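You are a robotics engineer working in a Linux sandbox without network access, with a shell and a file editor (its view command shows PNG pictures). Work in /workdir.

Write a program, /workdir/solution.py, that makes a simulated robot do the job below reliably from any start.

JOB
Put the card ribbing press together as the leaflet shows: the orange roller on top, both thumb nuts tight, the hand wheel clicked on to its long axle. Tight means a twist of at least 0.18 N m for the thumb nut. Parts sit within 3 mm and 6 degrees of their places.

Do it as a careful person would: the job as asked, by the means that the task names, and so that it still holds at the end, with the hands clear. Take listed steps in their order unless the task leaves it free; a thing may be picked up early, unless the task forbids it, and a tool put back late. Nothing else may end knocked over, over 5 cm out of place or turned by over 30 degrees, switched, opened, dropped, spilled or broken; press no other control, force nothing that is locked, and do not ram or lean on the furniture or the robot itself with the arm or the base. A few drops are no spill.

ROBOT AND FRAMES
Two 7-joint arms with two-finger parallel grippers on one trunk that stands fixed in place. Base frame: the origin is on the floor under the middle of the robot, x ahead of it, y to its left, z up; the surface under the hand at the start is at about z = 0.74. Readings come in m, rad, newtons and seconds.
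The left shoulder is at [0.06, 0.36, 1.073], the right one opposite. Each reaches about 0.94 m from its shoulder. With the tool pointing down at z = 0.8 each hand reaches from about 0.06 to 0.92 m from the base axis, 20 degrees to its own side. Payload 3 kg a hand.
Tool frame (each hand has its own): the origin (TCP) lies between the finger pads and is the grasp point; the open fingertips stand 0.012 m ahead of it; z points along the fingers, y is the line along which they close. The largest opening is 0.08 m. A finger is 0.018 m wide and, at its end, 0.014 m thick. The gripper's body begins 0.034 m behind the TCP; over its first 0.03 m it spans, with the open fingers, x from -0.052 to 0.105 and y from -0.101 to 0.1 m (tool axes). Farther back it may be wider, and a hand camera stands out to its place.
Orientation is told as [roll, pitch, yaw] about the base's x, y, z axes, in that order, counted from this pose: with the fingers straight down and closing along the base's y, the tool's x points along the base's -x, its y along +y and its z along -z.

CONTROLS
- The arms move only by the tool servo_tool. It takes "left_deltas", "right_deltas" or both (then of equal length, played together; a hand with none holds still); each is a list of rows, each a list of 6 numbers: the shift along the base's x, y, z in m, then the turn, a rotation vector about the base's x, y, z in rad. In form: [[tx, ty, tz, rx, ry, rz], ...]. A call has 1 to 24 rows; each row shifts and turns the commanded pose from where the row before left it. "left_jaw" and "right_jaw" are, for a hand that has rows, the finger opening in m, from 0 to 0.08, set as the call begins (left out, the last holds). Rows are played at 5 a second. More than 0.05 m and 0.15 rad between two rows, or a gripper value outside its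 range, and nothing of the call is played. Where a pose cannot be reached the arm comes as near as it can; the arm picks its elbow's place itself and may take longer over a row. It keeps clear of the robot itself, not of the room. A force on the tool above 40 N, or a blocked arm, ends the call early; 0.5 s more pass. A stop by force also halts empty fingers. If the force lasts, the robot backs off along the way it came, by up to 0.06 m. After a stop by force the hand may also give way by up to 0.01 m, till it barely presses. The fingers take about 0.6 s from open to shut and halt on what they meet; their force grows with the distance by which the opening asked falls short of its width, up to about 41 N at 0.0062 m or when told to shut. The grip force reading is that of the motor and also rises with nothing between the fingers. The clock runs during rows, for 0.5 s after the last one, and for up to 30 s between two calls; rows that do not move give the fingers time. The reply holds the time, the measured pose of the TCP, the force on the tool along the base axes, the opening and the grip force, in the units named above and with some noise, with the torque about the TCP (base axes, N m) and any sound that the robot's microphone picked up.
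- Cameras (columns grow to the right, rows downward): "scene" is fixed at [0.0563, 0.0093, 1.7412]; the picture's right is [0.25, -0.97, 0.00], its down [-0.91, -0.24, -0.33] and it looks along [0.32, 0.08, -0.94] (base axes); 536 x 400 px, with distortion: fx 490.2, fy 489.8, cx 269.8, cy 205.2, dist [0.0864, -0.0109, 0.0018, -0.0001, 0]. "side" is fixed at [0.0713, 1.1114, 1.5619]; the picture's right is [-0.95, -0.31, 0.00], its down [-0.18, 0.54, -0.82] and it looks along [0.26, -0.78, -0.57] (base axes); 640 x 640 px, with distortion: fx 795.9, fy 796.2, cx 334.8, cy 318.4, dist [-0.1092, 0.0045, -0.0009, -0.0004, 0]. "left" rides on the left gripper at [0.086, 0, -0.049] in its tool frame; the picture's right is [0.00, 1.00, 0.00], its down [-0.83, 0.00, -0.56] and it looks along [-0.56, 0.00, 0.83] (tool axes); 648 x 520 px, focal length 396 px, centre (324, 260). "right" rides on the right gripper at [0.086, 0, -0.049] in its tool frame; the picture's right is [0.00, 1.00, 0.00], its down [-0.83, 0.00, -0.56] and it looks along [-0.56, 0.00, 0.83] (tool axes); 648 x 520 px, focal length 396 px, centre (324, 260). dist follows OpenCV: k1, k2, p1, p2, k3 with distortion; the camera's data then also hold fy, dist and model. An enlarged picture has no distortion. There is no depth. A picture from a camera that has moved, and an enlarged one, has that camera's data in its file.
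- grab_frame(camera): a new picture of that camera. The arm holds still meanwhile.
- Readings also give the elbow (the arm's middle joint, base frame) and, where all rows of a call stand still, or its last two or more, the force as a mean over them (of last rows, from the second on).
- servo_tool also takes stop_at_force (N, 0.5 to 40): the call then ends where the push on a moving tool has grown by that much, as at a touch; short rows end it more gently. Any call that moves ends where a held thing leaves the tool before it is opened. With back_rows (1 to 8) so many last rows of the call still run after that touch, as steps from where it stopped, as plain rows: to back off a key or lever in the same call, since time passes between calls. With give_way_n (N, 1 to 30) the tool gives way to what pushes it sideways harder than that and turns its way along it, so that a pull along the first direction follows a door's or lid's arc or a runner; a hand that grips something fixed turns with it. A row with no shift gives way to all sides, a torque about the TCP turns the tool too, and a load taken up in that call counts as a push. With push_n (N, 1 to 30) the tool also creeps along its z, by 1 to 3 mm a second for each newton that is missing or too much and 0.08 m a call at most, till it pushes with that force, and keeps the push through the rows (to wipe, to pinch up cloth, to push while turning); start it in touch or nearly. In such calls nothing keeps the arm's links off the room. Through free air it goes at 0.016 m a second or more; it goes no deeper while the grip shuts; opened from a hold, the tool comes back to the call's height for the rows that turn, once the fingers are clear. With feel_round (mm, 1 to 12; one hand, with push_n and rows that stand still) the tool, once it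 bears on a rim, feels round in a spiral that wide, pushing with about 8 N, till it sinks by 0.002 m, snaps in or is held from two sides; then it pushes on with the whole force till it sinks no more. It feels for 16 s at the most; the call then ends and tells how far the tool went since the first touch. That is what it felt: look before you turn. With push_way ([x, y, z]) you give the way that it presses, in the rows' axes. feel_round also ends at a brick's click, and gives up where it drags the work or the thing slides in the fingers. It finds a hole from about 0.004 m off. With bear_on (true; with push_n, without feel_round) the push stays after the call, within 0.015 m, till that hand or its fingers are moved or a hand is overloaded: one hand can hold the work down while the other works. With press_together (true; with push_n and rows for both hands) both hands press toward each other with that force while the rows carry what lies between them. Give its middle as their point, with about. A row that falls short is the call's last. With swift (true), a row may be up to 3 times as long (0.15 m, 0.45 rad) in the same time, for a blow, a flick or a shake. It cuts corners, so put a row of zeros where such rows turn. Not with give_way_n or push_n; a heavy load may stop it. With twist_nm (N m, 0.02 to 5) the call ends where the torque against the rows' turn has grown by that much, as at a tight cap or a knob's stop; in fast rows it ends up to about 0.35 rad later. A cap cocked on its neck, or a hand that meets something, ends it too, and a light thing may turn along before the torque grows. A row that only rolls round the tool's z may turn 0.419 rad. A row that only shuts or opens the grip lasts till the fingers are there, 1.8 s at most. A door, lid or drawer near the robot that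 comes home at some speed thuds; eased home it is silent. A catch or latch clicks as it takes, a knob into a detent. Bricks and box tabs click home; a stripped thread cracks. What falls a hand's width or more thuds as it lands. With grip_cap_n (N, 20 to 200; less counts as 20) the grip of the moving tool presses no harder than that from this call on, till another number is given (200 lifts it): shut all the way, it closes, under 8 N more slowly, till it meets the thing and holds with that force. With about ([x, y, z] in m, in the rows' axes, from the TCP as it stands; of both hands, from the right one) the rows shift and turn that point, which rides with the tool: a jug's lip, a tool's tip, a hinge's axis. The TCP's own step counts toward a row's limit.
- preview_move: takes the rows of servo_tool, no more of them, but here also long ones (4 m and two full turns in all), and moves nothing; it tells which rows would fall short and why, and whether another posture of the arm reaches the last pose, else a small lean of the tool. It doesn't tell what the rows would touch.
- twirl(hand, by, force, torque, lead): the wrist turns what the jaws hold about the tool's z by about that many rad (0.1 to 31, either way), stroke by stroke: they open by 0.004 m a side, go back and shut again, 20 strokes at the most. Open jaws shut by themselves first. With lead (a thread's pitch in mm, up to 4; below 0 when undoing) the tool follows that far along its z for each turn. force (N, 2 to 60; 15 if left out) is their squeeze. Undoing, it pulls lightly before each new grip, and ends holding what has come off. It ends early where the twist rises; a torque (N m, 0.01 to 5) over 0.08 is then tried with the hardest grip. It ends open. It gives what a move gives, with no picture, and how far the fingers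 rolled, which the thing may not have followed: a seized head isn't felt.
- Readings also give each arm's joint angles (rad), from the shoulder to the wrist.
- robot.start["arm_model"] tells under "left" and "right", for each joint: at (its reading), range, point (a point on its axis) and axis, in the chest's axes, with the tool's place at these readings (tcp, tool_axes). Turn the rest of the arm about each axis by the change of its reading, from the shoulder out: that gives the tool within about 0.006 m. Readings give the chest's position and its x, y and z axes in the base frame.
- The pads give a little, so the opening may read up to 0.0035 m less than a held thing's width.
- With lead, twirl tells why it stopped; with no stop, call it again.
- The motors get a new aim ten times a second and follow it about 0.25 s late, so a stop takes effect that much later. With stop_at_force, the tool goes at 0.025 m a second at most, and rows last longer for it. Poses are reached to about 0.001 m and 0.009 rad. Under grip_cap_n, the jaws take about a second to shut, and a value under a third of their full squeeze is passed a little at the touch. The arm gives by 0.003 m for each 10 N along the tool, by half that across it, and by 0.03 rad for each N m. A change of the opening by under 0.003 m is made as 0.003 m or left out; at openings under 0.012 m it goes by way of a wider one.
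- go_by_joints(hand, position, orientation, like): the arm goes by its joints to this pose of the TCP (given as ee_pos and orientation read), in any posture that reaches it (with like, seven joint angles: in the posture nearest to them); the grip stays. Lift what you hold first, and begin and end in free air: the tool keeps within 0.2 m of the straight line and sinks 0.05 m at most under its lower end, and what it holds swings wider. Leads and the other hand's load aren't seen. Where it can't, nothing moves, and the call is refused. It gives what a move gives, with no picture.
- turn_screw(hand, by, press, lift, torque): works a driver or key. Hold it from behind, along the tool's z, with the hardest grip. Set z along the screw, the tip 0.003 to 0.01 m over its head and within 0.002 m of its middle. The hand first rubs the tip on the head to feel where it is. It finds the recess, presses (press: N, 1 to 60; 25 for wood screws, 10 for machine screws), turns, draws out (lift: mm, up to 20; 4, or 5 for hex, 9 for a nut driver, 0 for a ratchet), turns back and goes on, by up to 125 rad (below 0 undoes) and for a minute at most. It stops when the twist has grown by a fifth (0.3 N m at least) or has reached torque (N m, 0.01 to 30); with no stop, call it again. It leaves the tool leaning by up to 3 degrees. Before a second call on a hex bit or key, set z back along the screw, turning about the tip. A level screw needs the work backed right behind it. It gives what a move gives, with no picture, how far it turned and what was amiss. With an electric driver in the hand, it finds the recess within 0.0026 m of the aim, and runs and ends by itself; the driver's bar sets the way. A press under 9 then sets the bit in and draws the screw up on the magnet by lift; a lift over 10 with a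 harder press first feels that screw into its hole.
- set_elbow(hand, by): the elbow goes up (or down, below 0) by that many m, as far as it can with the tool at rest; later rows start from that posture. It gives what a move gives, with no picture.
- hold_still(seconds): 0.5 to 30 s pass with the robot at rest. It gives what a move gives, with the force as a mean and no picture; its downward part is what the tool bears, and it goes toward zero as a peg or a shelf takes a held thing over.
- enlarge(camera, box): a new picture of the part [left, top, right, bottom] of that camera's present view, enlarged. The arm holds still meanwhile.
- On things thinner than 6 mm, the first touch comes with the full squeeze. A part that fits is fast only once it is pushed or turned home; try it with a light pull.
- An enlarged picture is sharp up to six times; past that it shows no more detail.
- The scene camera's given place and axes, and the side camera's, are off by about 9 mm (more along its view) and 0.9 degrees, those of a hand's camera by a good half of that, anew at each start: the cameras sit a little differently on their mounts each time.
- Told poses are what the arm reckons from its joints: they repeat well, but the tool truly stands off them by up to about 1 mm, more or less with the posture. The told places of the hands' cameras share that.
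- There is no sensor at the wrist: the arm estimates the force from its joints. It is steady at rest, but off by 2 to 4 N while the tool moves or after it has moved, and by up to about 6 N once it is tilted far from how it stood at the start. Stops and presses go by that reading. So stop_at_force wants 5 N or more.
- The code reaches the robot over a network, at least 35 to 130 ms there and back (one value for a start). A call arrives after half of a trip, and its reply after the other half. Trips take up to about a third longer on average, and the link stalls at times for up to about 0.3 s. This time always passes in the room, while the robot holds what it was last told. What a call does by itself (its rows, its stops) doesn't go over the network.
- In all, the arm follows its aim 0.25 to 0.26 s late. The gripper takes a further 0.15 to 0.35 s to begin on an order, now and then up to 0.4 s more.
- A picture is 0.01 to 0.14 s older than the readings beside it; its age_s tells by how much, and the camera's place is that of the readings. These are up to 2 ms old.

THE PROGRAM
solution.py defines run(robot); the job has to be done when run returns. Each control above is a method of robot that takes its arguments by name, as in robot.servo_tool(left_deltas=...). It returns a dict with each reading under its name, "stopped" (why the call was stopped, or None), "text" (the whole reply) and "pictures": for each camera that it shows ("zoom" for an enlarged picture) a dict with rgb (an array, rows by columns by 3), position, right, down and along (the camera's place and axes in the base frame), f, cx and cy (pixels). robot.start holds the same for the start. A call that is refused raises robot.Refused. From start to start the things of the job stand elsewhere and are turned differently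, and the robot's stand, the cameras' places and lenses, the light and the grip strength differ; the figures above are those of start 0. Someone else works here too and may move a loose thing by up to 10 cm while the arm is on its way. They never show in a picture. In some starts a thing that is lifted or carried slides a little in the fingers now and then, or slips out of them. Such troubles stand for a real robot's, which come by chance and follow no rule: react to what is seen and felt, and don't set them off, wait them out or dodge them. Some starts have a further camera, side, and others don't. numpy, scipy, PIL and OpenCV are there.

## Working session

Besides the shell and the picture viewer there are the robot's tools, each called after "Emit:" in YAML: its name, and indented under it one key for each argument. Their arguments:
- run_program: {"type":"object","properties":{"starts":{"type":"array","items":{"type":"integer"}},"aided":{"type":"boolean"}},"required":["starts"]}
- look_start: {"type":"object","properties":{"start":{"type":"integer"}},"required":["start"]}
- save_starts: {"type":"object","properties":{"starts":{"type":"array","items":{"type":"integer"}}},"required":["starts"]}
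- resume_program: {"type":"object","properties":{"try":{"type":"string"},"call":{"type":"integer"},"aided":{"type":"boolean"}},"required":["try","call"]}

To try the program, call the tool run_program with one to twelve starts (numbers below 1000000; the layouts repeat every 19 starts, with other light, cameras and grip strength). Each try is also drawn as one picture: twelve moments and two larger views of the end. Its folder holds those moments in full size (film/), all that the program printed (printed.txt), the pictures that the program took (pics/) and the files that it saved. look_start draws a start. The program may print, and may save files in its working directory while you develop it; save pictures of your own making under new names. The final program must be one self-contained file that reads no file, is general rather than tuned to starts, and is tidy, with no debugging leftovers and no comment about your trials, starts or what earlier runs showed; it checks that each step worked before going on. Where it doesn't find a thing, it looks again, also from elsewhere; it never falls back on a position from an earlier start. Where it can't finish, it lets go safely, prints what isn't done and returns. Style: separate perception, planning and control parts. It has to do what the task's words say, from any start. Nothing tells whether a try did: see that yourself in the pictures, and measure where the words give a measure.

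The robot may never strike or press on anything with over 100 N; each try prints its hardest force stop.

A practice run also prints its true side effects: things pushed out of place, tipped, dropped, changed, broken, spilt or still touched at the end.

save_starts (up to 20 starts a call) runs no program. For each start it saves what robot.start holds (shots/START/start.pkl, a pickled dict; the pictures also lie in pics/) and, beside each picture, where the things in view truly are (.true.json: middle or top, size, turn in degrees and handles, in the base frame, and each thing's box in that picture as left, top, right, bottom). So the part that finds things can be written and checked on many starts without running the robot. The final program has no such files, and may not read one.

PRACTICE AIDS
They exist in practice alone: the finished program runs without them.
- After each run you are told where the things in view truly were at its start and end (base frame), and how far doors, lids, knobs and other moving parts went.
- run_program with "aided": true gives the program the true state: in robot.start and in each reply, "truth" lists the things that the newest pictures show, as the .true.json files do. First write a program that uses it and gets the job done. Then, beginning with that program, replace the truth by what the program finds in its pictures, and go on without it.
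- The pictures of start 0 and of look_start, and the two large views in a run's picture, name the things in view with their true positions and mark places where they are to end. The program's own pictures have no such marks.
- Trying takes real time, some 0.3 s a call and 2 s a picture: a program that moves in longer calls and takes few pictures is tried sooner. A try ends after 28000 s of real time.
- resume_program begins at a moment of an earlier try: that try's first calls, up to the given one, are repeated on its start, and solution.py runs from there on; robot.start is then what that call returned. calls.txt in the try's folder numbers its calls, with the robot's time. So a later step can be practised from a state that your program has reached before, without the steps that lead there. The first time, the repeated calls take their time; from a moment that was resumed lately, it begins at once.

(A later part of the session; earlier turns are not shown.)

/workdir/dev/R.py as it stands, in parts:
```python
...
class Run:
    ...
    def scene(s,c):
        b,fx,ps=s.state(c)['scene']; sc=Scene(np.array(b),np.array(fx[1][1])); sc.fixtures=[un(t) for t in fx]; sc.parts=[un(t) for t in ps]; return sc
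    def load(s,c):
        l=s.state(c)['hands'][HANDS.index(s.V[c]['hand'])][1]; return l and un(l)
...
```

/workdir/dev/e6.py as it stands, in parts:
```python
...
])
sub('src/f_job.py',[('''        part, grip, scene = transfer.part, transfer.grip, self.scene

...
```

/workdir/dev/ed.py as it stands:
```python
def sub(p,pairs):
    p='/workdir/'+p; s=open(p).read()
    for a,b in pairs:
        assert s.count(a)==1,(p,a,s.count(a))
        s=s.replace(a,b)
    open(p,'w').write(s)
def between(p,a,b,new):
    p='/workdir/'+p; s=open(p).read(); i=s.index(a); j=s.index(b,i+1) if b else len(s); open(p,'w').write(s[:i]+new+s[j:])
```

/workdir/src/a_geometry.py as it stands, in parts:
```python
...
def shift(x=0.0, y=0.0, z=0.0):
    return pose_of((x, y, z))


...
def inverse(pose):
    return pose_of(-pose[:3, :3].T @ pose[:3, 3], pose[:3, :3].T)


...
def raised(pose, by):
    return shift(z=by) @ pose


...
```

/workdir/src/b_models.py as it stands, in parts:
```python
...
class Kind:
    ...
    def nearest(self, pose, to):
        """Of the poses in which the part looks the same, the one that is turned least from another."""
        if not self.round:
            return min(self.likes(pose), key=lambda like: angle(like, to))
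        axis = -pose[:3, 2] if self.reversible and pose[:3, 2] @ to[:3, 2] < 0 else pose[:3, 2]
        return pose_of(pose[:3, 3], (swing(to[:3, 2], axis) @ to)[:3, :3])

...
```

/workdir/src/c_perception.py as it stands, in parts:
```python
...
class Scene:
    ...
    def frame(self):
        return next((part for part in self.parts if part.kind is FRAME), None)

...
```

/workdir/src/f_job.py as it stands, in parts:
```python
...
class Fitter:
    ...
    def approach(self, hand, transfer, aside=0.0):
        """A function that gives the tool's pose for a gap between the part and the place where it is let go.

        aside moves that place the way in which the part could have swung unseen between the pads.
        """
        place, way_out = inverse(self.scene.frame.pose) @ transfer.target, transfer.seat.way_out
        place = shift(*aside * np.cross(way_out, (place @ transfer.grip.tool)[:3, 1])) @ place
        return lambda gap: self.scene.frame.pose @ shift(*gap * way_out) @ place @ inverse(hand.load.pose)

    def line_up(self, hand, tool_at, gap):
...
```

```bash
cd /workdir && cat src/d_planning.py
```

```text
# ======================================================================================
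# Planning
# ======================================================================================

STEEPEST_TOOL = 77 * DEG
FINGER_ROOM = 5 * MM
HOVER = 0.07
STAND_OFF = 0.12
STOPOVER_COST = 2.0
AWKWARD = 3.5
WRIST_BALL = lathe([(0, -90), (45, -80), (75, -50), (90, 0)], sides=24)


class Arm:
    """The kinematics of one arm. All methods work on many poses at once."""

    EASY_POSTURE = np.array([0, 0.3, 0, 2.0, 0, 0.85, 0])

    def __init__(self, name, model, chest):
        self.name = name
        self.zero = np.array(model["at"])
        self.points = apply(chest, model["point"])
        self.axes = unit(model["axis"]) @ chest[:3, :3].T
        self.tool = chest @ pose_of(model["tcp"], Rotation.from_matrix(model["tool_axes"]).as_matrix().T)
        self.low, self.high = np.array(model["range"]).T + [[0.12], [-0.12]]
        self.low[3] = 0.7  # a straighter elbow has no reach left to give
        self.low[5] = 0.05  # a straight wrist may flip over
        self.far_shoulder = self.points[0] * (1, -1, 1)
        self.shunned = []  # poses that the arm has failed to reach

    def forward(self, joints):
        """The tool's poses, and a point on each joint's axis with the axis."""
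        moved = np.tile(np.eye(4), (len(joints), 1, 1))
        points, axes = [], []
        for point, axis, by in zip(self.points, self.axes, (joints - self.zero).T):
            points.append(moved[:, :3, :3] @ point + moved[:, :3, 3])
            axes.append(moved[:, :3, :3] @ axis)
            twist = np.zeros((4, 4))
            twist[:3, :3], twist[:3, 3] = np.cross(np.eye(3), axis), np.cross(point, axis)
            by = by[:, None, None]
            moved = moved @ (np.eye(4) + np.sin(by) * twist + (1 - np.cos(by)) * (twist @ twist))
        return moved @ self.tool, np.stack(points, axis=1), np.stack(axes, axis=1)

    def solve(self, poses):
        """Joint angles for the poses, with the elbow near the upright plane, and which poses they reach."""
        joints = np.tile(self.EASY_POSTURE, (len(poses), 1))
        wrist = poses[:, :3, 3] - 0.2 * poses[:, :3, 2] - self.points[0]
        bearing = np.arctan2(wrist[:, 1], wrist[:, 0])
        yaw = np.arctan2(-poses[:, 0, 1] - poses[:, 1, 0], poses[:, 1, 1] - poses[:, 0, 0])
        joints[:, 0] = bearing * np.sign(self.axes[0, 2])
        joints[:, 6] = (bearing - yaw) * np.sign(self.axes[6] @ self.tool[:3, 2])
        leaning = np.array([0, 0, 4, 0, 1, 0, 0]) * 1e-5
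        for damping in np.geomspace(0.03, 1e-4, 14):
            tools, points, axes = self.forward(joints)
            slopes = np.concatenate([np.cross(axes, tools[:, None, :3, 3] - points), 0.3 * axes], axis=2)
            errors = np.c_[poses[:, :3, 3] - tools[:, :3, 3],
                           0.15 * np.cross(tools[:, :3, :3], poses[:, :3, :3], axis=1).sum(axis=2)]
            steps = np.linalg.solve(slopes @ slopes.transpose(0, 2, 1) + np.diag(leaning + damping),
                                    slopes @ errors[..., None] - (leaning * joints)[..., None])[..., 0]
            joints += steps / np.maximum(np.abs(steps).max(axis=1, keepdims=True) / 0.5, 1)
        middle = (self.low[6] + self.high[6]) / 2
        joints[:, 6] = (joints[:, 6] - middle + np.pi) % (2 * np.pi) + middle - np.pi
        return joints, np.linalg.norm(errors, axis=1) < 1.5 * MM

    def strain(self, poses, terrain):
        """How awkward each pose is for the arm: nothing when easy, infinite when out of reach."""
        joints, reached = self.solve(poses)
        spare = np.minimum(joints - self.low, self.high - joints)
        cost = np.sum(np.clip(1 - spare / 0.4, 0, 1) ** 2, axis=1) + 0.3 * joints[:, 2] ** 2 + 0.1 * joints[:, 4] ** 2
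        wrists = np.tile(np.eye(4), (len(poses), 1, 1))
        wrists[:, :3, 3] = self.forward(joints)[1][:, 5]
        elbow_room = np.linalg.norm([wrists[:, :3, 3], poses[:, :3, 3] - 0.21 * poses[:, :3, 2]] - self.far_shoulder,
                                    axis=2).min(axis=0) - 0.255
        cost += np.clip(1 - elbow_room / 0.055, 0, 1)
        for shunned in self.shunned:
            cost += 4 * (np.linalg.norm((poses - shunned)[:, :3] * (0.1, 0.1, 0.1, 1), axis=(1, 2)) < 0.09)
        reached &= (spare.min(axis=1) > 0) & (elbow_room > 0) & (terrain.headroom(WRIST_BALL, wrists, 9 * MM) > 0)
        return np.where(reached, cost + 0.02 * joints[:, 6] ** 2, np.inf)

    def spine(self, pose):
        """Points along the middle of the arm, from the elbow to the flange."""
        points = self.forward(self.solve(pose[None])[0])[1][0]
        corners = [points[3], points[5], apply(pose, (0, 0, -0.24)), apply(pose, (0, 0, -0.13))]
        return np.vstack([np.linspace(a, b, 8) for a, b in zip(corners, corners[1:])])


class Terrain:
    """How high things stand over each spot of the table."""

    CELL = 1.5 * MM
    COARSE_CELL = 10 * CELL
    CORNER = np.array([0.0, -0.9])

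    def __init__(self, scene, without=()):
        self.floor, self.failed_grips = scene.floor, scene.failed_grips
        unexplored = scene.floor + 0.04
        self.heights = np.full((800, 1200), unexplored, np.float32)
        rim = box((-200, 200), (-455, 455), (0,))
        self._paint(apply(scene.board, rim), scene.floor - BOARD_THICKNESS)
        for part in scene.parts:
            self._paint(part.position + lathe([(part.kind.shape.radius / MM + 50, 0)]), scene.floor - BOARD_THICKNESS)
        solids = [apply(thing.pose, solid.corners) for thing in scene.fixtures + scene.parts
                  if thing not in without for solid in thing.kind.shape.solids]
        for corners in sorted(solids, key=lambda corners: corners[:, 2].max()):
            self._paint(corners, corners[:, 2].max())
        self._grown = {}

    def _paint(self, corners, height):
        cells = np.round(((corners[:, :2] - self.CORNER) / self.CELL - 0.5)[:, ::-1] * 16).astype(np.int32)
        cv2.fillConvexPoly(self.heights, cv2.convexHull(cells), float(height), shift=4)

    def headroom(self, points, poses, berth=CELL):
        """For each pose, how far the points stay above all that lies within the berth of them."""
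        size = 2 * round(berth / self.CELL) + 1
        if size not in self._grown:
            self._grown[size] = cv2.dilate(self.heights, cv2.getStructuringElement(cv2.MORPH_ELLIPSE, (size, size)))
        heights, room = self._grown[size], [np.zeros(0)]
        for start in range(0, len(poses), 100):
            some = np.float32(poses[start:start + 100])
            x, y, z = (some[:, :3, :3] @ np.float32(points.T) + some[:, :3, 3:]).transpose(1, 0, 2)
            i, j = (np.clip((a - corner) / self.CELL, 0, count - 1).astype(int)
                    for a, corner, count in zip((x, y), self.CORNER, heights.shape))
            room.append((z - heights[i, j]).min(axis=1))
        return np.concatenate(room)

    def open_space(self):
        """Three coarse maps: how far it is to anything but bare board, to a tall thing, and to the board's edge."""
        above = self.heights - self.floor
        return [cv2.distanceTransform(np.uint8(~mask), cv2.DIST_L2, 5)[::10, ::10] * self.CELL
                for mask in (np.abs(above) > MM, above > 0.045, above < -MM)]


# ---------- Choosing a hand and a grip

@dataclass(eq=False)
class Grip:
    hold: Hold
    tool: np.ndarray  # in the part's axes
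    cost: float = 0.0

    @property
    def opening(self):
        return self.hold.width * MM + 2 * FINGER_ROOM


@dataclass
class Transfer:
    """A part's way from one pose to another in one grip."""
    cost: float
    arm: Arm = None
    part: Thing = None
    grip: Grip = None
    source: np.ndarray = None
    target: np.ndarray = None
    seat: Seat = None  # None if the part is only put down, to be taken anew
    slide: float = 0.0
    onward: "Transfer" = None  # how the other hand takes the part over at the target, if it does


def cheapest(transfers):
    return min(transfers, key=lambda transfer: transfer.cost, default=Transfer(np.inf))


def meets_hand(points, tool, opening, margin):
    """Whether any of the points lies within the margin of the hand."""
    points, boxes = apply(inverse(tool), points)[:, None], hand_boxes(opening)
    return np.all((points > boxes[:, 0] - margin) & (points < boxes[:, 1] + margin), axis=2).any()


@lru_cache(maxsize=None)
def grips_of(kind, holds=None):
    """Every grip in which the hand does not run into the part itself."""
    grips = []
    depths = ((PAD_MIDDLE, 0.0), (PAD_MIDDLE + 4 * MM, 0.9))
    for hold, side, lean, (depth, cost) in itertools.product(holds or kind.holds, (1, -1), range(0, 360, 15), depths):
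        y = side * np.array(hold.axis, float)
        z = turn(*(lean * DEG * y))[:3, 2]
        grip = Grip(hold, pose_of(np.multiply(hold.point, MM) - depth * z, np.c_[np.cross(y, z), y, z]),
                    hold.cost + cost)
        if not meets_hand(kind.cloud, grip.tool, (hold.width + 4) * MM, 0.3 * MM):
            grips.append(grip)
    return grips


def grip_costs(arms, terrain, poses, grips, berths=((1.5 * MM, np.inf), (4.5 * MM, 0.6), (9 * MM, 0.2))):
    """What it costs to hold a part: a table by arm, pose of the part and grip."""
    tools = np.array(poses)[:, None] @ np.array([grip.tool for grip in grips])
    lean, slant = np.arccos(np.clip(-tools[..., 2, 2], -1, 1)), np.abs(tools[..., 2, 1])
    costs = np.where((lean < STEEPEST_TOOL) & (slant < 0.55), 1.5 * lean ** 2 + 3 * slant ** 2, np.inf)
    openings = np.array([grip.opening for grip in grips])
    for opening in set(openings):
        for berth, cost in berths:
            which = np.isfinite(costs) & (openings == opening)
            costs[which] += np.where(terrain.headroom(hand_points(opening), tools[which], berth) < MM, cost, 0)
    costs = np.array([costs] * len(arms))
    for (arm, table), height in itertools.product(zip(arms, costs), (0, HOVER)):
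        which = np.isfinite(table)
        table[which] += arm.strain(raised(tools[which], height), terrain) / 2
    return costs


def fit_for_seating(kind, grip):
    """The wheel needs a hand that leans away from the press; a nut, an upright hand."""
    if kind is WHEEL:
        return -0.75 < grip.tool[2, 2] < -0.2 and grip.tool[2, 0] > 0
    return grip.hold.for_seating and (kind is not NUT or grip.tool[2, 2] < -0.99)


def seat_costs(arms, terrain, frame, seats):
    """Where a part may be let go, as (pose, seat, slide), and the table of costs for these."""
    grips = grips_of(seats[0].kind)
    targets = [(raised(like, slide * MM), seat, slide * MM)
               for seat in seats for slide in seat.slides for like in seat.kind.likes(frame @ seat.pose)]
    costs = grip_costs(arms, terrain, [pose for pose, _, _ in targets], grips)
    costs += [[3 * slide / seat.depth] for _, seat, slide in targets]
    return targets, costs + [0 if fit_for_seating(seats[0].kind, grip) else np.inf for grip in grips]


def pick_costs(arms, terrain, part):
    """The poses that the part may be taken to have, and the table of costs for taking it up."""
    sources, grips = part.kind.likes(part.pose), grips_of(part.kind)
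    costs = grip_costs(arms, terrain, sources, grips) + [grip.cost for grip in grips]
    for failed in terrain.failed_grips:
        tools = inverse(failed) @ np.array(sources)[:, None] @ np.array([grip.tool for grip in grips])
        costs += 3 * ((np.linalg.norm(tools[..., :3, 3], axis=-1) < 8 * MM) & (tools[..., 2, 2] > np.cos(20 * DEG))
                      & (np.abs(tools[..., 1, 1]) > np.cos(20 * DEG)))
    return sources, costs


def best_transfer(arms, terrain, part, targets, leaving):
    """The best way to bring the part to one of the targets, given the costs of leaving it there."""
    sources, taking = pick_costs(arms, terrain, part)
    total = taking.min(axis=1) + leaving.min(axis=1, initial=np.inf)
    a, g = np.unravel_index(total.argmin(), total.shape)
    if not np.isfinite(total[a, g]):
        return Transfer(np.inf)
    return Transfer(total[a, g], arms[a], part, grips_of(part.kind)[g], sources[taking[a, :, g].argmin()],
                    *targets[leaving[a, :, g].argmin()])


def free_spots(terrain, kind, count):
    """Places on the board with room for a part, roomiest and handiest for both arms first."""
    room, elbow_room, _ = terrain.open_space()
    enough = room > 0.5 * kind.shape.radius + 0.01
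    places = terrain.CORNER + np.argwhere(enough) * terrain.COARSE_CELL
    merit = (np.minimum(room[enough], 0.1) + np.minimum(elbow_room[enough], 0.12)
             - 0.2 * np.linalg.norm(places - (0.5, 0), axis=1))
    spots = []
    for place in places[np.argsort(-merit)]:
        if len(spots) < count and all(np.linalg.norm(place - spot) > 0.06 for spot in spots):
            spots.append(place)
    return spots


def resting_poses(terrain, kind, rests):
    """Poses at which a part can be put down on the board with one of these sides up."""
    poses = []
    for spot, rest in itertools.product(free_spots(terrain, kind, 8), rests):
        lying = swing(unit(rest), UP)
        height = terrain.floor - (kind.shape.corners @ lying[2, :3]).min()
        yaws = range(0, 360, 45) if abs(rest[2]) < 1 else [0] if kind.round else range(0, 180, 30)
        poses += [shift(*spot, height) @ turn(z=yaw * DEG) @ lying for yaw in yaws]
    return [pose for pose, room in zip(poses, terrain.headroom(kind.cloud, poses, 9 * MM)) if room > -MM]


def plan_stopover(arms, scene, terrain, part, seating, rests):
    """The best way to put a part down so that it can be seated after one or two new grips."""
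    kind, grips = part.kind, grips_of(part.kind)
    places = resting_poses(terrain, kind, rests)
    if not places:
        return Transfer(np.inf)
    poses = [like for place in places for like in kind.likes(place)]
    holding = grip_costs(arms, terrain, poses, grips).reshape(len(arms), len(places), -1, len(grips))
    onward = seating
    for _ in range(2):
        from_here = (holding + onward[:, None, None] + [grip.cost for grip in grips]).min(axis=(0, 2, 3))
        leaving = holding + STOPOVER_COST + from_here[:, None, None]
        onward = np.minimum(seating, leaving.min(axis=(1, 2)))
    return best_transfer(arms, terrain, part, [(pose,) for pose in poses], leaving.reshape(len(arms), -1, len(grips)))


def plan_setting_aside(arms, scene, part):
    """The best way to move a part to where it is easy to take later."""
    anyhow = np.zeros((len(arms), len(grips_of(part.kind))))
    return plan_stopover(arms, scene, Terrain(scene, [part]), part, anyhow, part.kind.rests[:1])


def can_place(arm, scene, grip, pose):
    return np.isfinite(grip_costs([arm], Terrain(scene), [pose], [grip], berths=((0, np.inf),))).all()


def plan_putting_down(arm, scene, kind, grip, tool):
    """Where on the board to lay a part that the tool holds in this grip: flat if it can be, else as it hangs."""
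    terrain, hanging = Terrain(scene), tool @ inverse(grip.tool)
    for rests in (kind.rests[:1], kind.rests, [-grip.tool[:3, 2]]):
        poses = [like for place in resting_poses(terrain, kind, rests) for like in kind.likes(place)]
        costs = grip_costs([arm], terrain, raised(np.array(poses), 3 * MM), [grip]).ravel() if poses else []
        if np.isfinite(costs).any():
            return poses[np.argmin(costs)]
    return raised(hanging, -terrain.headroom(kind.cloud, [hanging])[0])


def taking_cost(arms, scene, part, without=()):
    return pick_costs(arms, Terrain(scene, [part, *without]), part)[1].min()


def hovering_costs(arm, terrain, tools):
    """What it costs to have the hand at each of these poses in free air, and to draw it back from there."""
    costs = np.where(terrain.headroom(hand_points(WIDEST_OPENING)[::7], tools, 0.03) > 0.02, 0, np.inf)
    for back in (0, STAND_OFF):
        which = np.isfinite(costs)
        costs[which] += arm.strain(tools[which] @ shift(z=-back), terrain) / 2
    return costs


def plan_handover(arms, scene, part):
    """The best way to turn over a part that lies upside down: one hand passes it to the other, which faces it."""
    kind, terrain = part.kind, Terrain(scene, [part])
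    sources, taking = pick_costs(arms, terrain, part)
    a, s, g = np.unravel_index(taking.argmin(), taking.shape)
    grip, plans = grips_of(kind)[g], []
    tools = np.array([shift(*spot, scene.floor + height) @ turn(z=yaw * DEG) @ turn(x=np.pi / 2) @ turn(z=roll * DEG)
                      for spot in free_spots(terrain, kind, 8) for height in (0.12, 0.17, 0.23)
                      for yaw in (-30, 0, 30, 150, 180, 210) for roll in range(0, 360, 30)])
    giving = taking[a, s, g] + hovering_costs(arms[a], terrain, tools) + 10 * (tools[:, 2, 3] - scene.floor)
    meetings, giving = tools[np.isfinite(giving)] @ inverse(grip.tool), giving[np.isfinite(giving)]
    for like, second in itertools.product(kind.likes(np.eye(4)), grips_of(kind) if len(meetings) else ()):
        tool = like @ second.tool
        if (second.hold.for_seating and tool[:3, 2] @ kind.rests[0] < -0.99 and tool[:3, 2] @ grip.tool[:3, 2] < -0.85
                and not meets_hand(apply(tool, hand_points(second.hold.width * MM)), grip.tool, grip.hold.width * MM, 2.5 * MM)):
            costs = giving + second.cost + hovering_costs(arms[1 - a], terrain, meetings @ tool)
            meeting = meetings[costs.argmin()]
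            plans.append(Transfer(costs.min(), arms[a], part, grip, sources[s], meeting,
                                  onward=Transfer(0, arms[1 - a], part, second, meeting @ like)))
    return cheapest(plans)


def plan_transfer(arms, scene, parts, seats, extra_costs=np.zeros((1, 1))):
    """The next move toward filling one of the seats with one of the parts.

    What lies on a part is set aside first. A part goes straight to its seat if that is easy, else by a stopover
    or by the other hand. Failing that, a neighbour makes room.
    """
    best = cheapest(plan_setting_aside(arms, scene, other) for part in parts for other in scene.lying_on(part))
    if np.isfinite(best.cost):
        return best
    targets, seating = seat_costs(arms, Terrain(scene, parts), scene.frame.pose, seats)
    seating = seating + extra_costs[:, None]
    terrains = {part: Terrain(scene, [part]) for part in parts}
    best = cheapest(best_transfer(arms, terrains[part], part, targets, seating) for part in parts)
    sides = seats[0].kind.rests
    for rests, bearable in ((sides[:1], AWKWARD), (sides, 100)):
        if best.cost > bearable:
            best = cheapest([best] + [plan_stopover(arms, scene, terrains[part], part, seating.min(axis=1), rests)
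                                      for part in parts])
    if not np.isfinite(best.cost):
        best = cheapest(plan_handover(arms, scene, part) for part in parts)
    if np.isfinite(best.cost):
        return best
    return cheapest(plan_setting_aside(arms, scene, other) for part in parts for other in scene.loose()
                    if other.is_near(part, 0.12)
                    and taking_cost(arms, scene, part, [other]) < taking_cost(arms, scene, part) - 1)


def pressing_grips(part):
    """Ways to set the fingertips on top of a part as it lies; they straddle one that could roll."""
    points = apply(part.pose, part.kind.cloud)
    top = points[np.linalg.norm(points[:, :2] - part.position[:2], axis=1) < 0.012, 2].max()
    tip = inverse(part.pose) @ shift(*part.position[:2], top)
    hold = Hold(tuple(tip[:3, 3] / MM), tuple(tip[:3, 1]), 0)
    tools = [tip @ turn(z=yaw * DEG) @ turn(y=lean * DEG) @ POINTING_DOWN @ shift(z=-FINGERTIP)
             for yaw in range(0, 360, 15) for lean in (0, 15, -15, 30, -30)]
    return [Grip(hold, tool) for tool in tools if not part.kind.round or abs(tool[2, 1]) < 0.3]


def plan_dragging(arms, scene, wanted):
    """The best way to draw a part that no grip can take, or its neighbour, to where it can be taken."""
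    plans = []
    for part in [wanted] + [part for part in scene.loose() if part.is_near(wanted, 0.02)]:
        terrain, grips = Terrain(scene, [part]), pressing_grips(part)
        for length, bearing in itertools.product((0.02, 0.04, 0.07), range(0, 360, 30)):
            way = length * turn(z=bearing * DEG)[:3, 0]
            poses = [shift(*share * way) @ part.pose for share in (0, 0.35, 0.7, 1, 1.3)]
            if (terrain.headroom(part.kind.cloud, poses[1:]).min() < -4 * MM
                    or not scene.on_table(apply(poses[-1], part.kind.cloud)).all()):
                continue
            costs = grip_costs(arms, terrain, poses[:-1], grips).mean(axis=1)
            a, g = np.unravel_index(costs.argmin(), costs.shape)
            if np.isfinite(costs[a, g]):
                later, moved = copy.copy(scene), Thing(part.kind, poses[-2])
                later.parts = [moved if other is part else other for other in scene.parts]
                if part is wanted:  # if no drag frees it, one that leads away from the frame is a beginning
                    then = min(taking_cost(arms, later, moved), 20 + 1 / distance(moved.pose, scene.frame.pose))
                else:
                    then = taking_cost(arms, later, wanted)
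                plans.append(Transfer(costs[a, g] + 5 * length + part.kind.round + then, arms[a], part, grips[g],
                                      part.pose, moved.pose))
    return cheapest(plans)


def parts_shut_in(arms, scene, seats):
    """The loose parts that could be taken now, but hardly once the seats are filled."""
    later = scene.with_filled(seats)
    return [part for part in scene.loose() if distance(part.pose, scene.frame.pose) < 0.24
            and part.kind is not seats[0].kind
            and taking_cost(arms, later, part, scene.loose()) > max(AWKWARD, taking_cost(arms, scene, part) + 0.5)]


# ---------- Both hands at the frame, for the wheel

BRACING_HOLDS = tuple(Hold((x, 0, 4.5), (0, 1, 0), 56) for x in (-45, -25, 0))


def plan_brace(arm, scene, seat, other_arm, other_tool, least_gap=0.0):
    """How to hold the press by its top plate while the other hand pushes the wheel on to this seat."""
    grips = grips_of(PLATE, BRACING_HOLDS)
    plate = scene.frame.pose @ turn(z=np.pi * (seat.pose[0, 3] < 0)) @ PLATE_SEATS[0].pose
    costs = grip_costs([arm], Terrain(scene), [plate], grips)[0, 0]
    other_spine = other_arm.spine(other_tool)
    other_hand = cKDTree(apply(other_tool, hand_points(WIDEST_OPENING)))
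    for g in np.flatnonzero(np.isfinite(costs)):
        tool = plate @ grips[g].tool
        between_arms = cdist(arm.spine(tool), other_spine).min() - 0.16
        between_hands = other_hand.query(apply(tool, hand_points(grips[g].opening)[::5]))[0].min()
        gap = min(between_arms, between_hands)
        costs[g] += grips[g].cost + (30 * max(0.09 - gap, 0) if gap > least_gap else np.inf)
    g = costs.argmin()
    return Transfer(costs[g], arm, scene.frame, grips[g], plate)


def bracing_costs(arms, scene, seat):
    """What it costs the other arm to hold the press: a table by the arm and the grip that push the wheel on."""
    finished = scene.with_filled(PLATFORM_SEATS + PLATE_SEATS + NUT_SEATS)
    finished.parts = [finished.frame] + finished.built_in
    targets, seating = seat_costs(arms, Terrain(finished), scene.frame.pose, [seat])
    costs = np.full((len(arms), len(grips_of(WHEEL))), np.inf)
    for a, g in np.argwhere(np.isfinite(seating.min(axis=1))):
        tool = targets[seating[a, :, g].argmin()][0] @ grips_of(WHEEL)[g].tool
        costs[a, g] = plan_brace(arms[1 - a], finished, seat, arms[a], tool, least_gap=0.03).cost
    return costs


def wheel_end(arms, scene):
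    """The index of the end of the frame at which the wheel is easier to push on."""
    def cost(seat):
        later = copy.copy(scene)
        later.parts = [scene.frame] + scene.built_in + scene.loose(WHEEL)
        return plan_transfer(arms, later, scene.loose(WHEEL), [seat], bracing_costs(arms, scene, seat)).cost

    return int(np.argmin([cost(seat) for seat in WHEEL_SEATS]))


# ---------- Viewpoints and paths

def plan_lookout(arm, scene, x, y):
    """A pose for looking over the board from this far off its middle, or from as near to that as the arm gets."""
    tools = np.array([shift(max(scene.board[0, 3] + x - back, 0.36), scene.board[1, 3] + y, scene.floor + 0.47 - back / 2)
                      @ turn(y=14 * DEG - 1.5 * back) @ POINTING_DOWN for back in np.arange(0, 0.3, 0.02)])
    return tools[np.argmax(arm.strain(tools, Terrain(scene)) < 0.6)]


def plan_way_in(kind, source, grip):
    """The direction from which the open fingers come to a part: from above, unless the part itself is in the way."""
    tool, points = source @ grip.tool, apply(source, kind.cloud)
    for share in (0, 0.3, 0.6, 1):
        way = unit((1 - share) * unit(UP - tool[2, 1] * tool[:3, 1]) - share * tool[:3, 2])
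        if not any(meets_hand(points, shift(*back * way) @ tool, grip.opening, min(back / 7, 3.5 * MM))
                   for back in np.arange(0.005, 0.045, 0.005)):
            break
    return way


def edges_in_sight(scene, thing, tools, mount, carried):
    """For each pose of the tool, how many of the thing's edges show past what the tool carries."""
    view = View({"rgb": np.zeros((*PICTURE_SIZE[::-1], 3)), "f": FOCAL_LENGTH, "cx": PICTURE_SIZE[0] / 2,
                 "cy": PICTURE_SIZE[1] / 2}, mount)
    counts = []
    for tool in tools:
        view.pose, view.blockers = tool @ mount, [(shape, tool @ pose) for shape, pose in carried]
        counts.append(len(visible_edges(*thing.body, view, scene.around(thing))))
    return np.array(counts)


def plan_viewpoints(arm, scene, thing, mount, carried, reach):
    """Poses of the empty tool from which its camera looks at the thing from this far, the best first."""
    tools = nudges(0, 0, 0, 0, 0, np.arange(0, 360, 40) * DEG) @ POINTING_DOWN
    tools[:, :3, 3] = thing.position - tools[:, :3, :3] @ apply(mount, (0, -0.1 * reach, reach))
    strain = arm.strain(tools, Terrain(scene))
    tools, strain = tools[np.isfinite(strain)], strain[np.isfinite(strain)]
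    return list(tools[np.argsort(-edges_in_sight(scene, thing, tools, mount, carried) / (3 + strain))])


def plan_peek(arm, scene, tool, mount, carried):
    """The pose near this one from which the camera sees enough of the frame past what the tool carries."""
    sideways = unit(tool[:3, 1] * (1, 1, 0))
    tools = np.array([shift(*by * sideways + abs(by) / 2 * UP) @ tool for by in (0, 0.04, -0.04, 0.08, -0.08, 0.12, -0.12)])
    edges = np.minimum(edges_in_sight(scene, scene.frame, tools, mount, carried), 110)
    return tools[np.argmax(edges * np.isfinite(arm.strain(tools, Terrain(scene))))]


def even_sweep(arm, start, goal):
    """Poses from the start to the goal along which the joints turn evenly."""
    ends = arm.solve(np.array([start, goal]))[0]
    count = int(max(distance(start, goal) / 0.02, np.abs(ends[1] - ends[0]).max() / 0.08)) + 2
    poses = arm.forward(np.linspace(*ends, count))[0]
    first, last = inverse(poses[0]) @ start, inverse(poses[-1]) @ goal
    return np.array([pose @ blend(first, last, share) for pose, share in zip(poses, np.linspace(0, 1, count))])


def lifted_clear(terrain, points, poses, least, clearance, climb):
    """The poses at the least heights, or as much higher as the points need to clear the board and all on it."""
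    over_things = poses[:, 2, 3] - terrain.headroom(points, poses, 0.02) + 0.02
    over_board = terrain.floor + clearance - (poses[:, 2, :3] @ points.T).min(axis=1)
    steps, lifted = np.arange(len(poses)), poses.copy()
    lifted[:, 2, 3] = (np.max([least, over_things, over_board], axis=0) - climb * np.abs(steps - steps[:, None])).max(axis=1)
    return lifted


def plan_path(arm, terrain, points, start, goal):
    """Poses that lead the empty hand up, well over all that stands in the way, and down to the goal."""
    poses = even_sweep(arm, start, goal)
    return [*lifted_clear(terrain, points, poses, np.linspace(start[2, 3], goal[2, 3], len(poses)), 0.075, 0.012), goal]


def open_routes(terrain, radius, start, goal, count):
    """Curves between two spots; first those along which a thing of this radius would fall on open board."""
    room, from_tall, from_edge = terrain.open_space()
    danger = 0.3 + sum(weight * np.clip(1 - gap / wanted, 0, 1) for gap, wanted, weight
                       in ((room, 0.03 + radius / 2, 1), (from_tall, 0.08, 1.5), (from_edge, 0.09, 2.5)))
    s = np.linspace(0, 1, count)[:, None]
    bends = np.array(list(itertools.product(either_way(0.2, 0.05), repeat=4))) * min(1.0, count / 20)
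    routes = start + s * (goal - start) + 3 * s * (1 - s) * ((1 - s) * bends[:, None, :2] + s * bends[:, None, 2:])
    middles = ((routes[:, 1:] + routes[:, :-1]) / 2 - terrain.CORNER) / terrain.COARSE_CELL
    strides = np.linalg.norm(np.diff(routes, axis=1), axis=2)
    return routes[np.argsort(np.sum(strides * (sample(danger.T, middles) + 5 * strides), axis=1))]


def plan_carry(arm, terrain, points, load, start, goal):
    """Poses that lead a hand with a part to the goal, low and over open board, where a slip does least harm."""
    poses = even_sweep(arm, start, goal)
    plain = (poses @ load.pose)[:, :2, 3]
    least = np.r_[start[2, 3], np.zeros(len(poses) - 2), goal[2, 3]]
    routes = open_routes(terrain, load.kind.shape.radius, plain[0], plain[-1], len(poses))
    for route in [*routes[[0, 3, 10, 30, 100]], plain]:
        path = np.array([shift(*aside) @ pose for aside, pose in zip(route - plain, poses)])
        path = lifted_clear(terrain, points, path, least, 0.025, 0.025)
        strain = arm.strain(path, terrain)
        if strain.max() < max(strain[0], strain[-1]) + 0.6:
            break
    return [*path, goal]
```

```bash
cd /workdir && grep -n "def approach" -A8 runs/028_start73/solution.py; grep -n "def push_on" -A28 runs/028_start73/solution.py
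```

```text
2164:    def approach(self, hand, transfer):
2165-        """A function that gives the tool's pose for a gap between the part and the place where it is let go."""
2166-        place = inverse(self.scene.frame.pose) @ transfer.target
2167-        return lambda gap: self.scene.frame.pose @ shift(*gap * transfer.seat.way_out) @ place @ inverse(hand.load.pose)
2168-
2169-    def line_up(self, hand, tool_at, gap):
2170-        """Brings the part to this gap from its place, by sight."""
2171-        peek = plan_peek(hand.arm, self.scene, tool_at(gap + 0.045), hand.mount, hand.carried)
2172-        self.travel(hand, peek)
2273:    def push_on(self, seats):
2274-        """One hand holds the press while the other pushes the wheel on till it clicks."""
2275-        scene = self.scene
2276-        seat = next(seat for seat, roller in zip(seats, ORANGE_ROLLER_SEATS) if scene.occupant(roller))
2277-        hand, transfer = self.bring([seat], bracing_costs(self.arms, scene, seat))
2278-        helper, tool_at = self.other(hand), self.approach(hand, transfer)
2279-        self.line_up(hand, tool_at, seat.depth + 0.02)
2280-        self.brace(helper, seat, hand, tool_at(0))
2281-        for _ in range(3):
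2282-            self.line_up(hand, tool_at, seat.depth + 8 * MM)
2283-            if self.click_on(hand, tool_at, seat.depth):
2284-                break
2285-            hand.move(tool_at(seat.depth + 0.02), pace=0.2)
2286-        else:
2287-            raise Setback("the hand wheel does not click on")
2288-        self.wheel_clicked = True
2289-        for _ in range(2):
2290-            hand.move(tool_at(0), pace=0.1)  # draws the roller back to the middle of its play
2291-        wheel = self.let_go(hand)
2292-        self.withdraw(helper)
2293-        self.park(helper)
2294-        self.confirm(hand, wheel, seat)
2295-
2296-    # ---------- The whole job
2297-
2298-    def make_room(self, seats):
2299-        """Moves away the loose parts that filling the seats would shut in."""
2300-        for part in parts_shut_in(self.arms, self.scene, seats):
2301-            def planner():
```

```bash
cd /workdir && python - <<'E'
import sys; sys.path.insert(0,'dev')
from ed import *
sub('src/f_job.py',[('''        place, way_out = inverse(self.scene.frame.pose) @ transfer.target, transfer.seat.way_out
        place = shift(*aside * np.cross(way_out, (place @ transfer.grip.tool)[:3, 1])) @ place
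        return lambda gap: self.scene.frame.pose @ shift(*gap * way_out) @ place @ inverse(hand.load.pose)
''','''        seat = transfer.seat
        place = seat.kind.nearest(raised(seat.pose, transfer.slide), inverse(self.scene.frame.pose) @ transfer.target)
        place = shift(*aside * np.cross(seat.way_out, (place @ transfer.grip.tool)[:3, 1])) @ place
        return lambda gap: self.scene.frame.pose @ shift(*gap * seat.way_out) @ place @ inverse(hand.load.pose)
''')])
E
cd dev; grep -n "find_in_hand wheel" ../runs/029_start77/dev.txt | head -1; awk '/plan_transfer hand wheel/{f=1} f' ../runs/029_start77/dev.txt | tail -22 | cut -c1-120;  tail -18 ../runs/028_start73/dev.txt | cut -c1-120
```

```text
199:[273 913s] find_in_hand wheel m=0.90 n=132 d=1.1/3.5  
[303 975s] find_frame frame m=0.57 n=435 d=0.7/0.1  
[304 977s]   stopped: stopped in row 5 (left hand): the force on the tool changed by as much as was asked; the commanded
[304 977s] feel click_on short 16.4 F [-1.3 -1.4 -0.4] 
[307 980s] find_in_hand wheel m=0.95 n=86 d=0.2/0.1  
[307 980s] find_frame frame m=0.62 n=209 d=0.8/0.1  
[309 982s] find_in_hand wheel m=0.96 n=86 d=0.1/0.0  
[309 982s] find_frame frame m=0.58 n=437 d=0.7/0.1  
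[310 984s]   stopped: stopped in row 5 (left hand): the force on the tool changed by as much as was asked; the commanded
[310 984s] feel click_on short 16.7 F [-1.4 -0.3 -0.5] 
[313 988s] find_in_hand wheel m=0.96 n=86 d=0.0/0.1  
[313 988s] find_frame frame m=0.65 n=207 d=0.3/0.0  
[315 989s] find_in_hand wheel m=0.95 n=86 d=0.0/0.0  
[315 989s] find_frame frame m=0.62 n=435 d=0.5/0.1  
[316 992s]   stopped: stopped in row 7 (left hand): the force on the tool changed by as much as was asked; the commanded
[316 992s] feel click_on short 6.1 F [-0.7  0.2 -0.4] 
[320 995s]   extra {'heard': 'snap'}
[323 998s] find_in_hand wheel m=0.97 n=85 d=0.6/0.2  
[323 998s] find_frame frame m=0.64 n=224 d=0.7/0.0  
[330 1010s] find_frame frame m=0.69 n=210 d=0.3/0.2  
[330 1010s] find_in_seat wheel m=0.97 n=168 d=1.9/0.4  
[332 1018s] PRINT The press is assembled.
[332 1018s] END
[530 1356s] set_jaw left 55.8 38.5N 
[532 1359s] find_in_hand wheel m=0.90 n=79 d=0.1/0.4  
[532 1359s] find_frame frame m=0.61 n=275 d=2.3/0.3  
[535 1362s] find_in_hand wheel m=0.89 n=80 d=0.4/0.5  
[535 1362s] find_frame frame m=0.65 n=487 d=0.3/0.1  
[536 1364s]   stopped: stopped in row 5 (right hand): the force on the tool changed by as much as was asked; the command
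[536 1364s] feel click_on short 18.1 F [-0.8  0.1  0.7] 
[539 1368s] find_in_hand wheel m=0.95 n=78 d=0.1/0.6  
[539 1368s] find_frame frame m=0.67 n=203 d=0.4/0.3  
[541 1370s] find_in_hand wheel m=0.94 n=78 d=0.0/0.5  
[541 1370s] find_frame frame m=0.68 n=426 d=0.8/0.1  
[542 1372s]   stopped: stopped in row 7 (right hand): the force on the tool changed by as much as was asked; the command
[542 1372s] feel click_on short 8.8 F [-1.7  0.2 -0.9] 
[548 1378s]   extra {'heard': 'snap'}
[557 1395s] find_frame frame m=0.69 n=158 d=1.9/0.2  
[557 1395s] find_in_seat wheel m=0.97 n=168 d=1.9/0.4  
[560 1405s] PRINT The press is assembled.
[560 1405s] END
```

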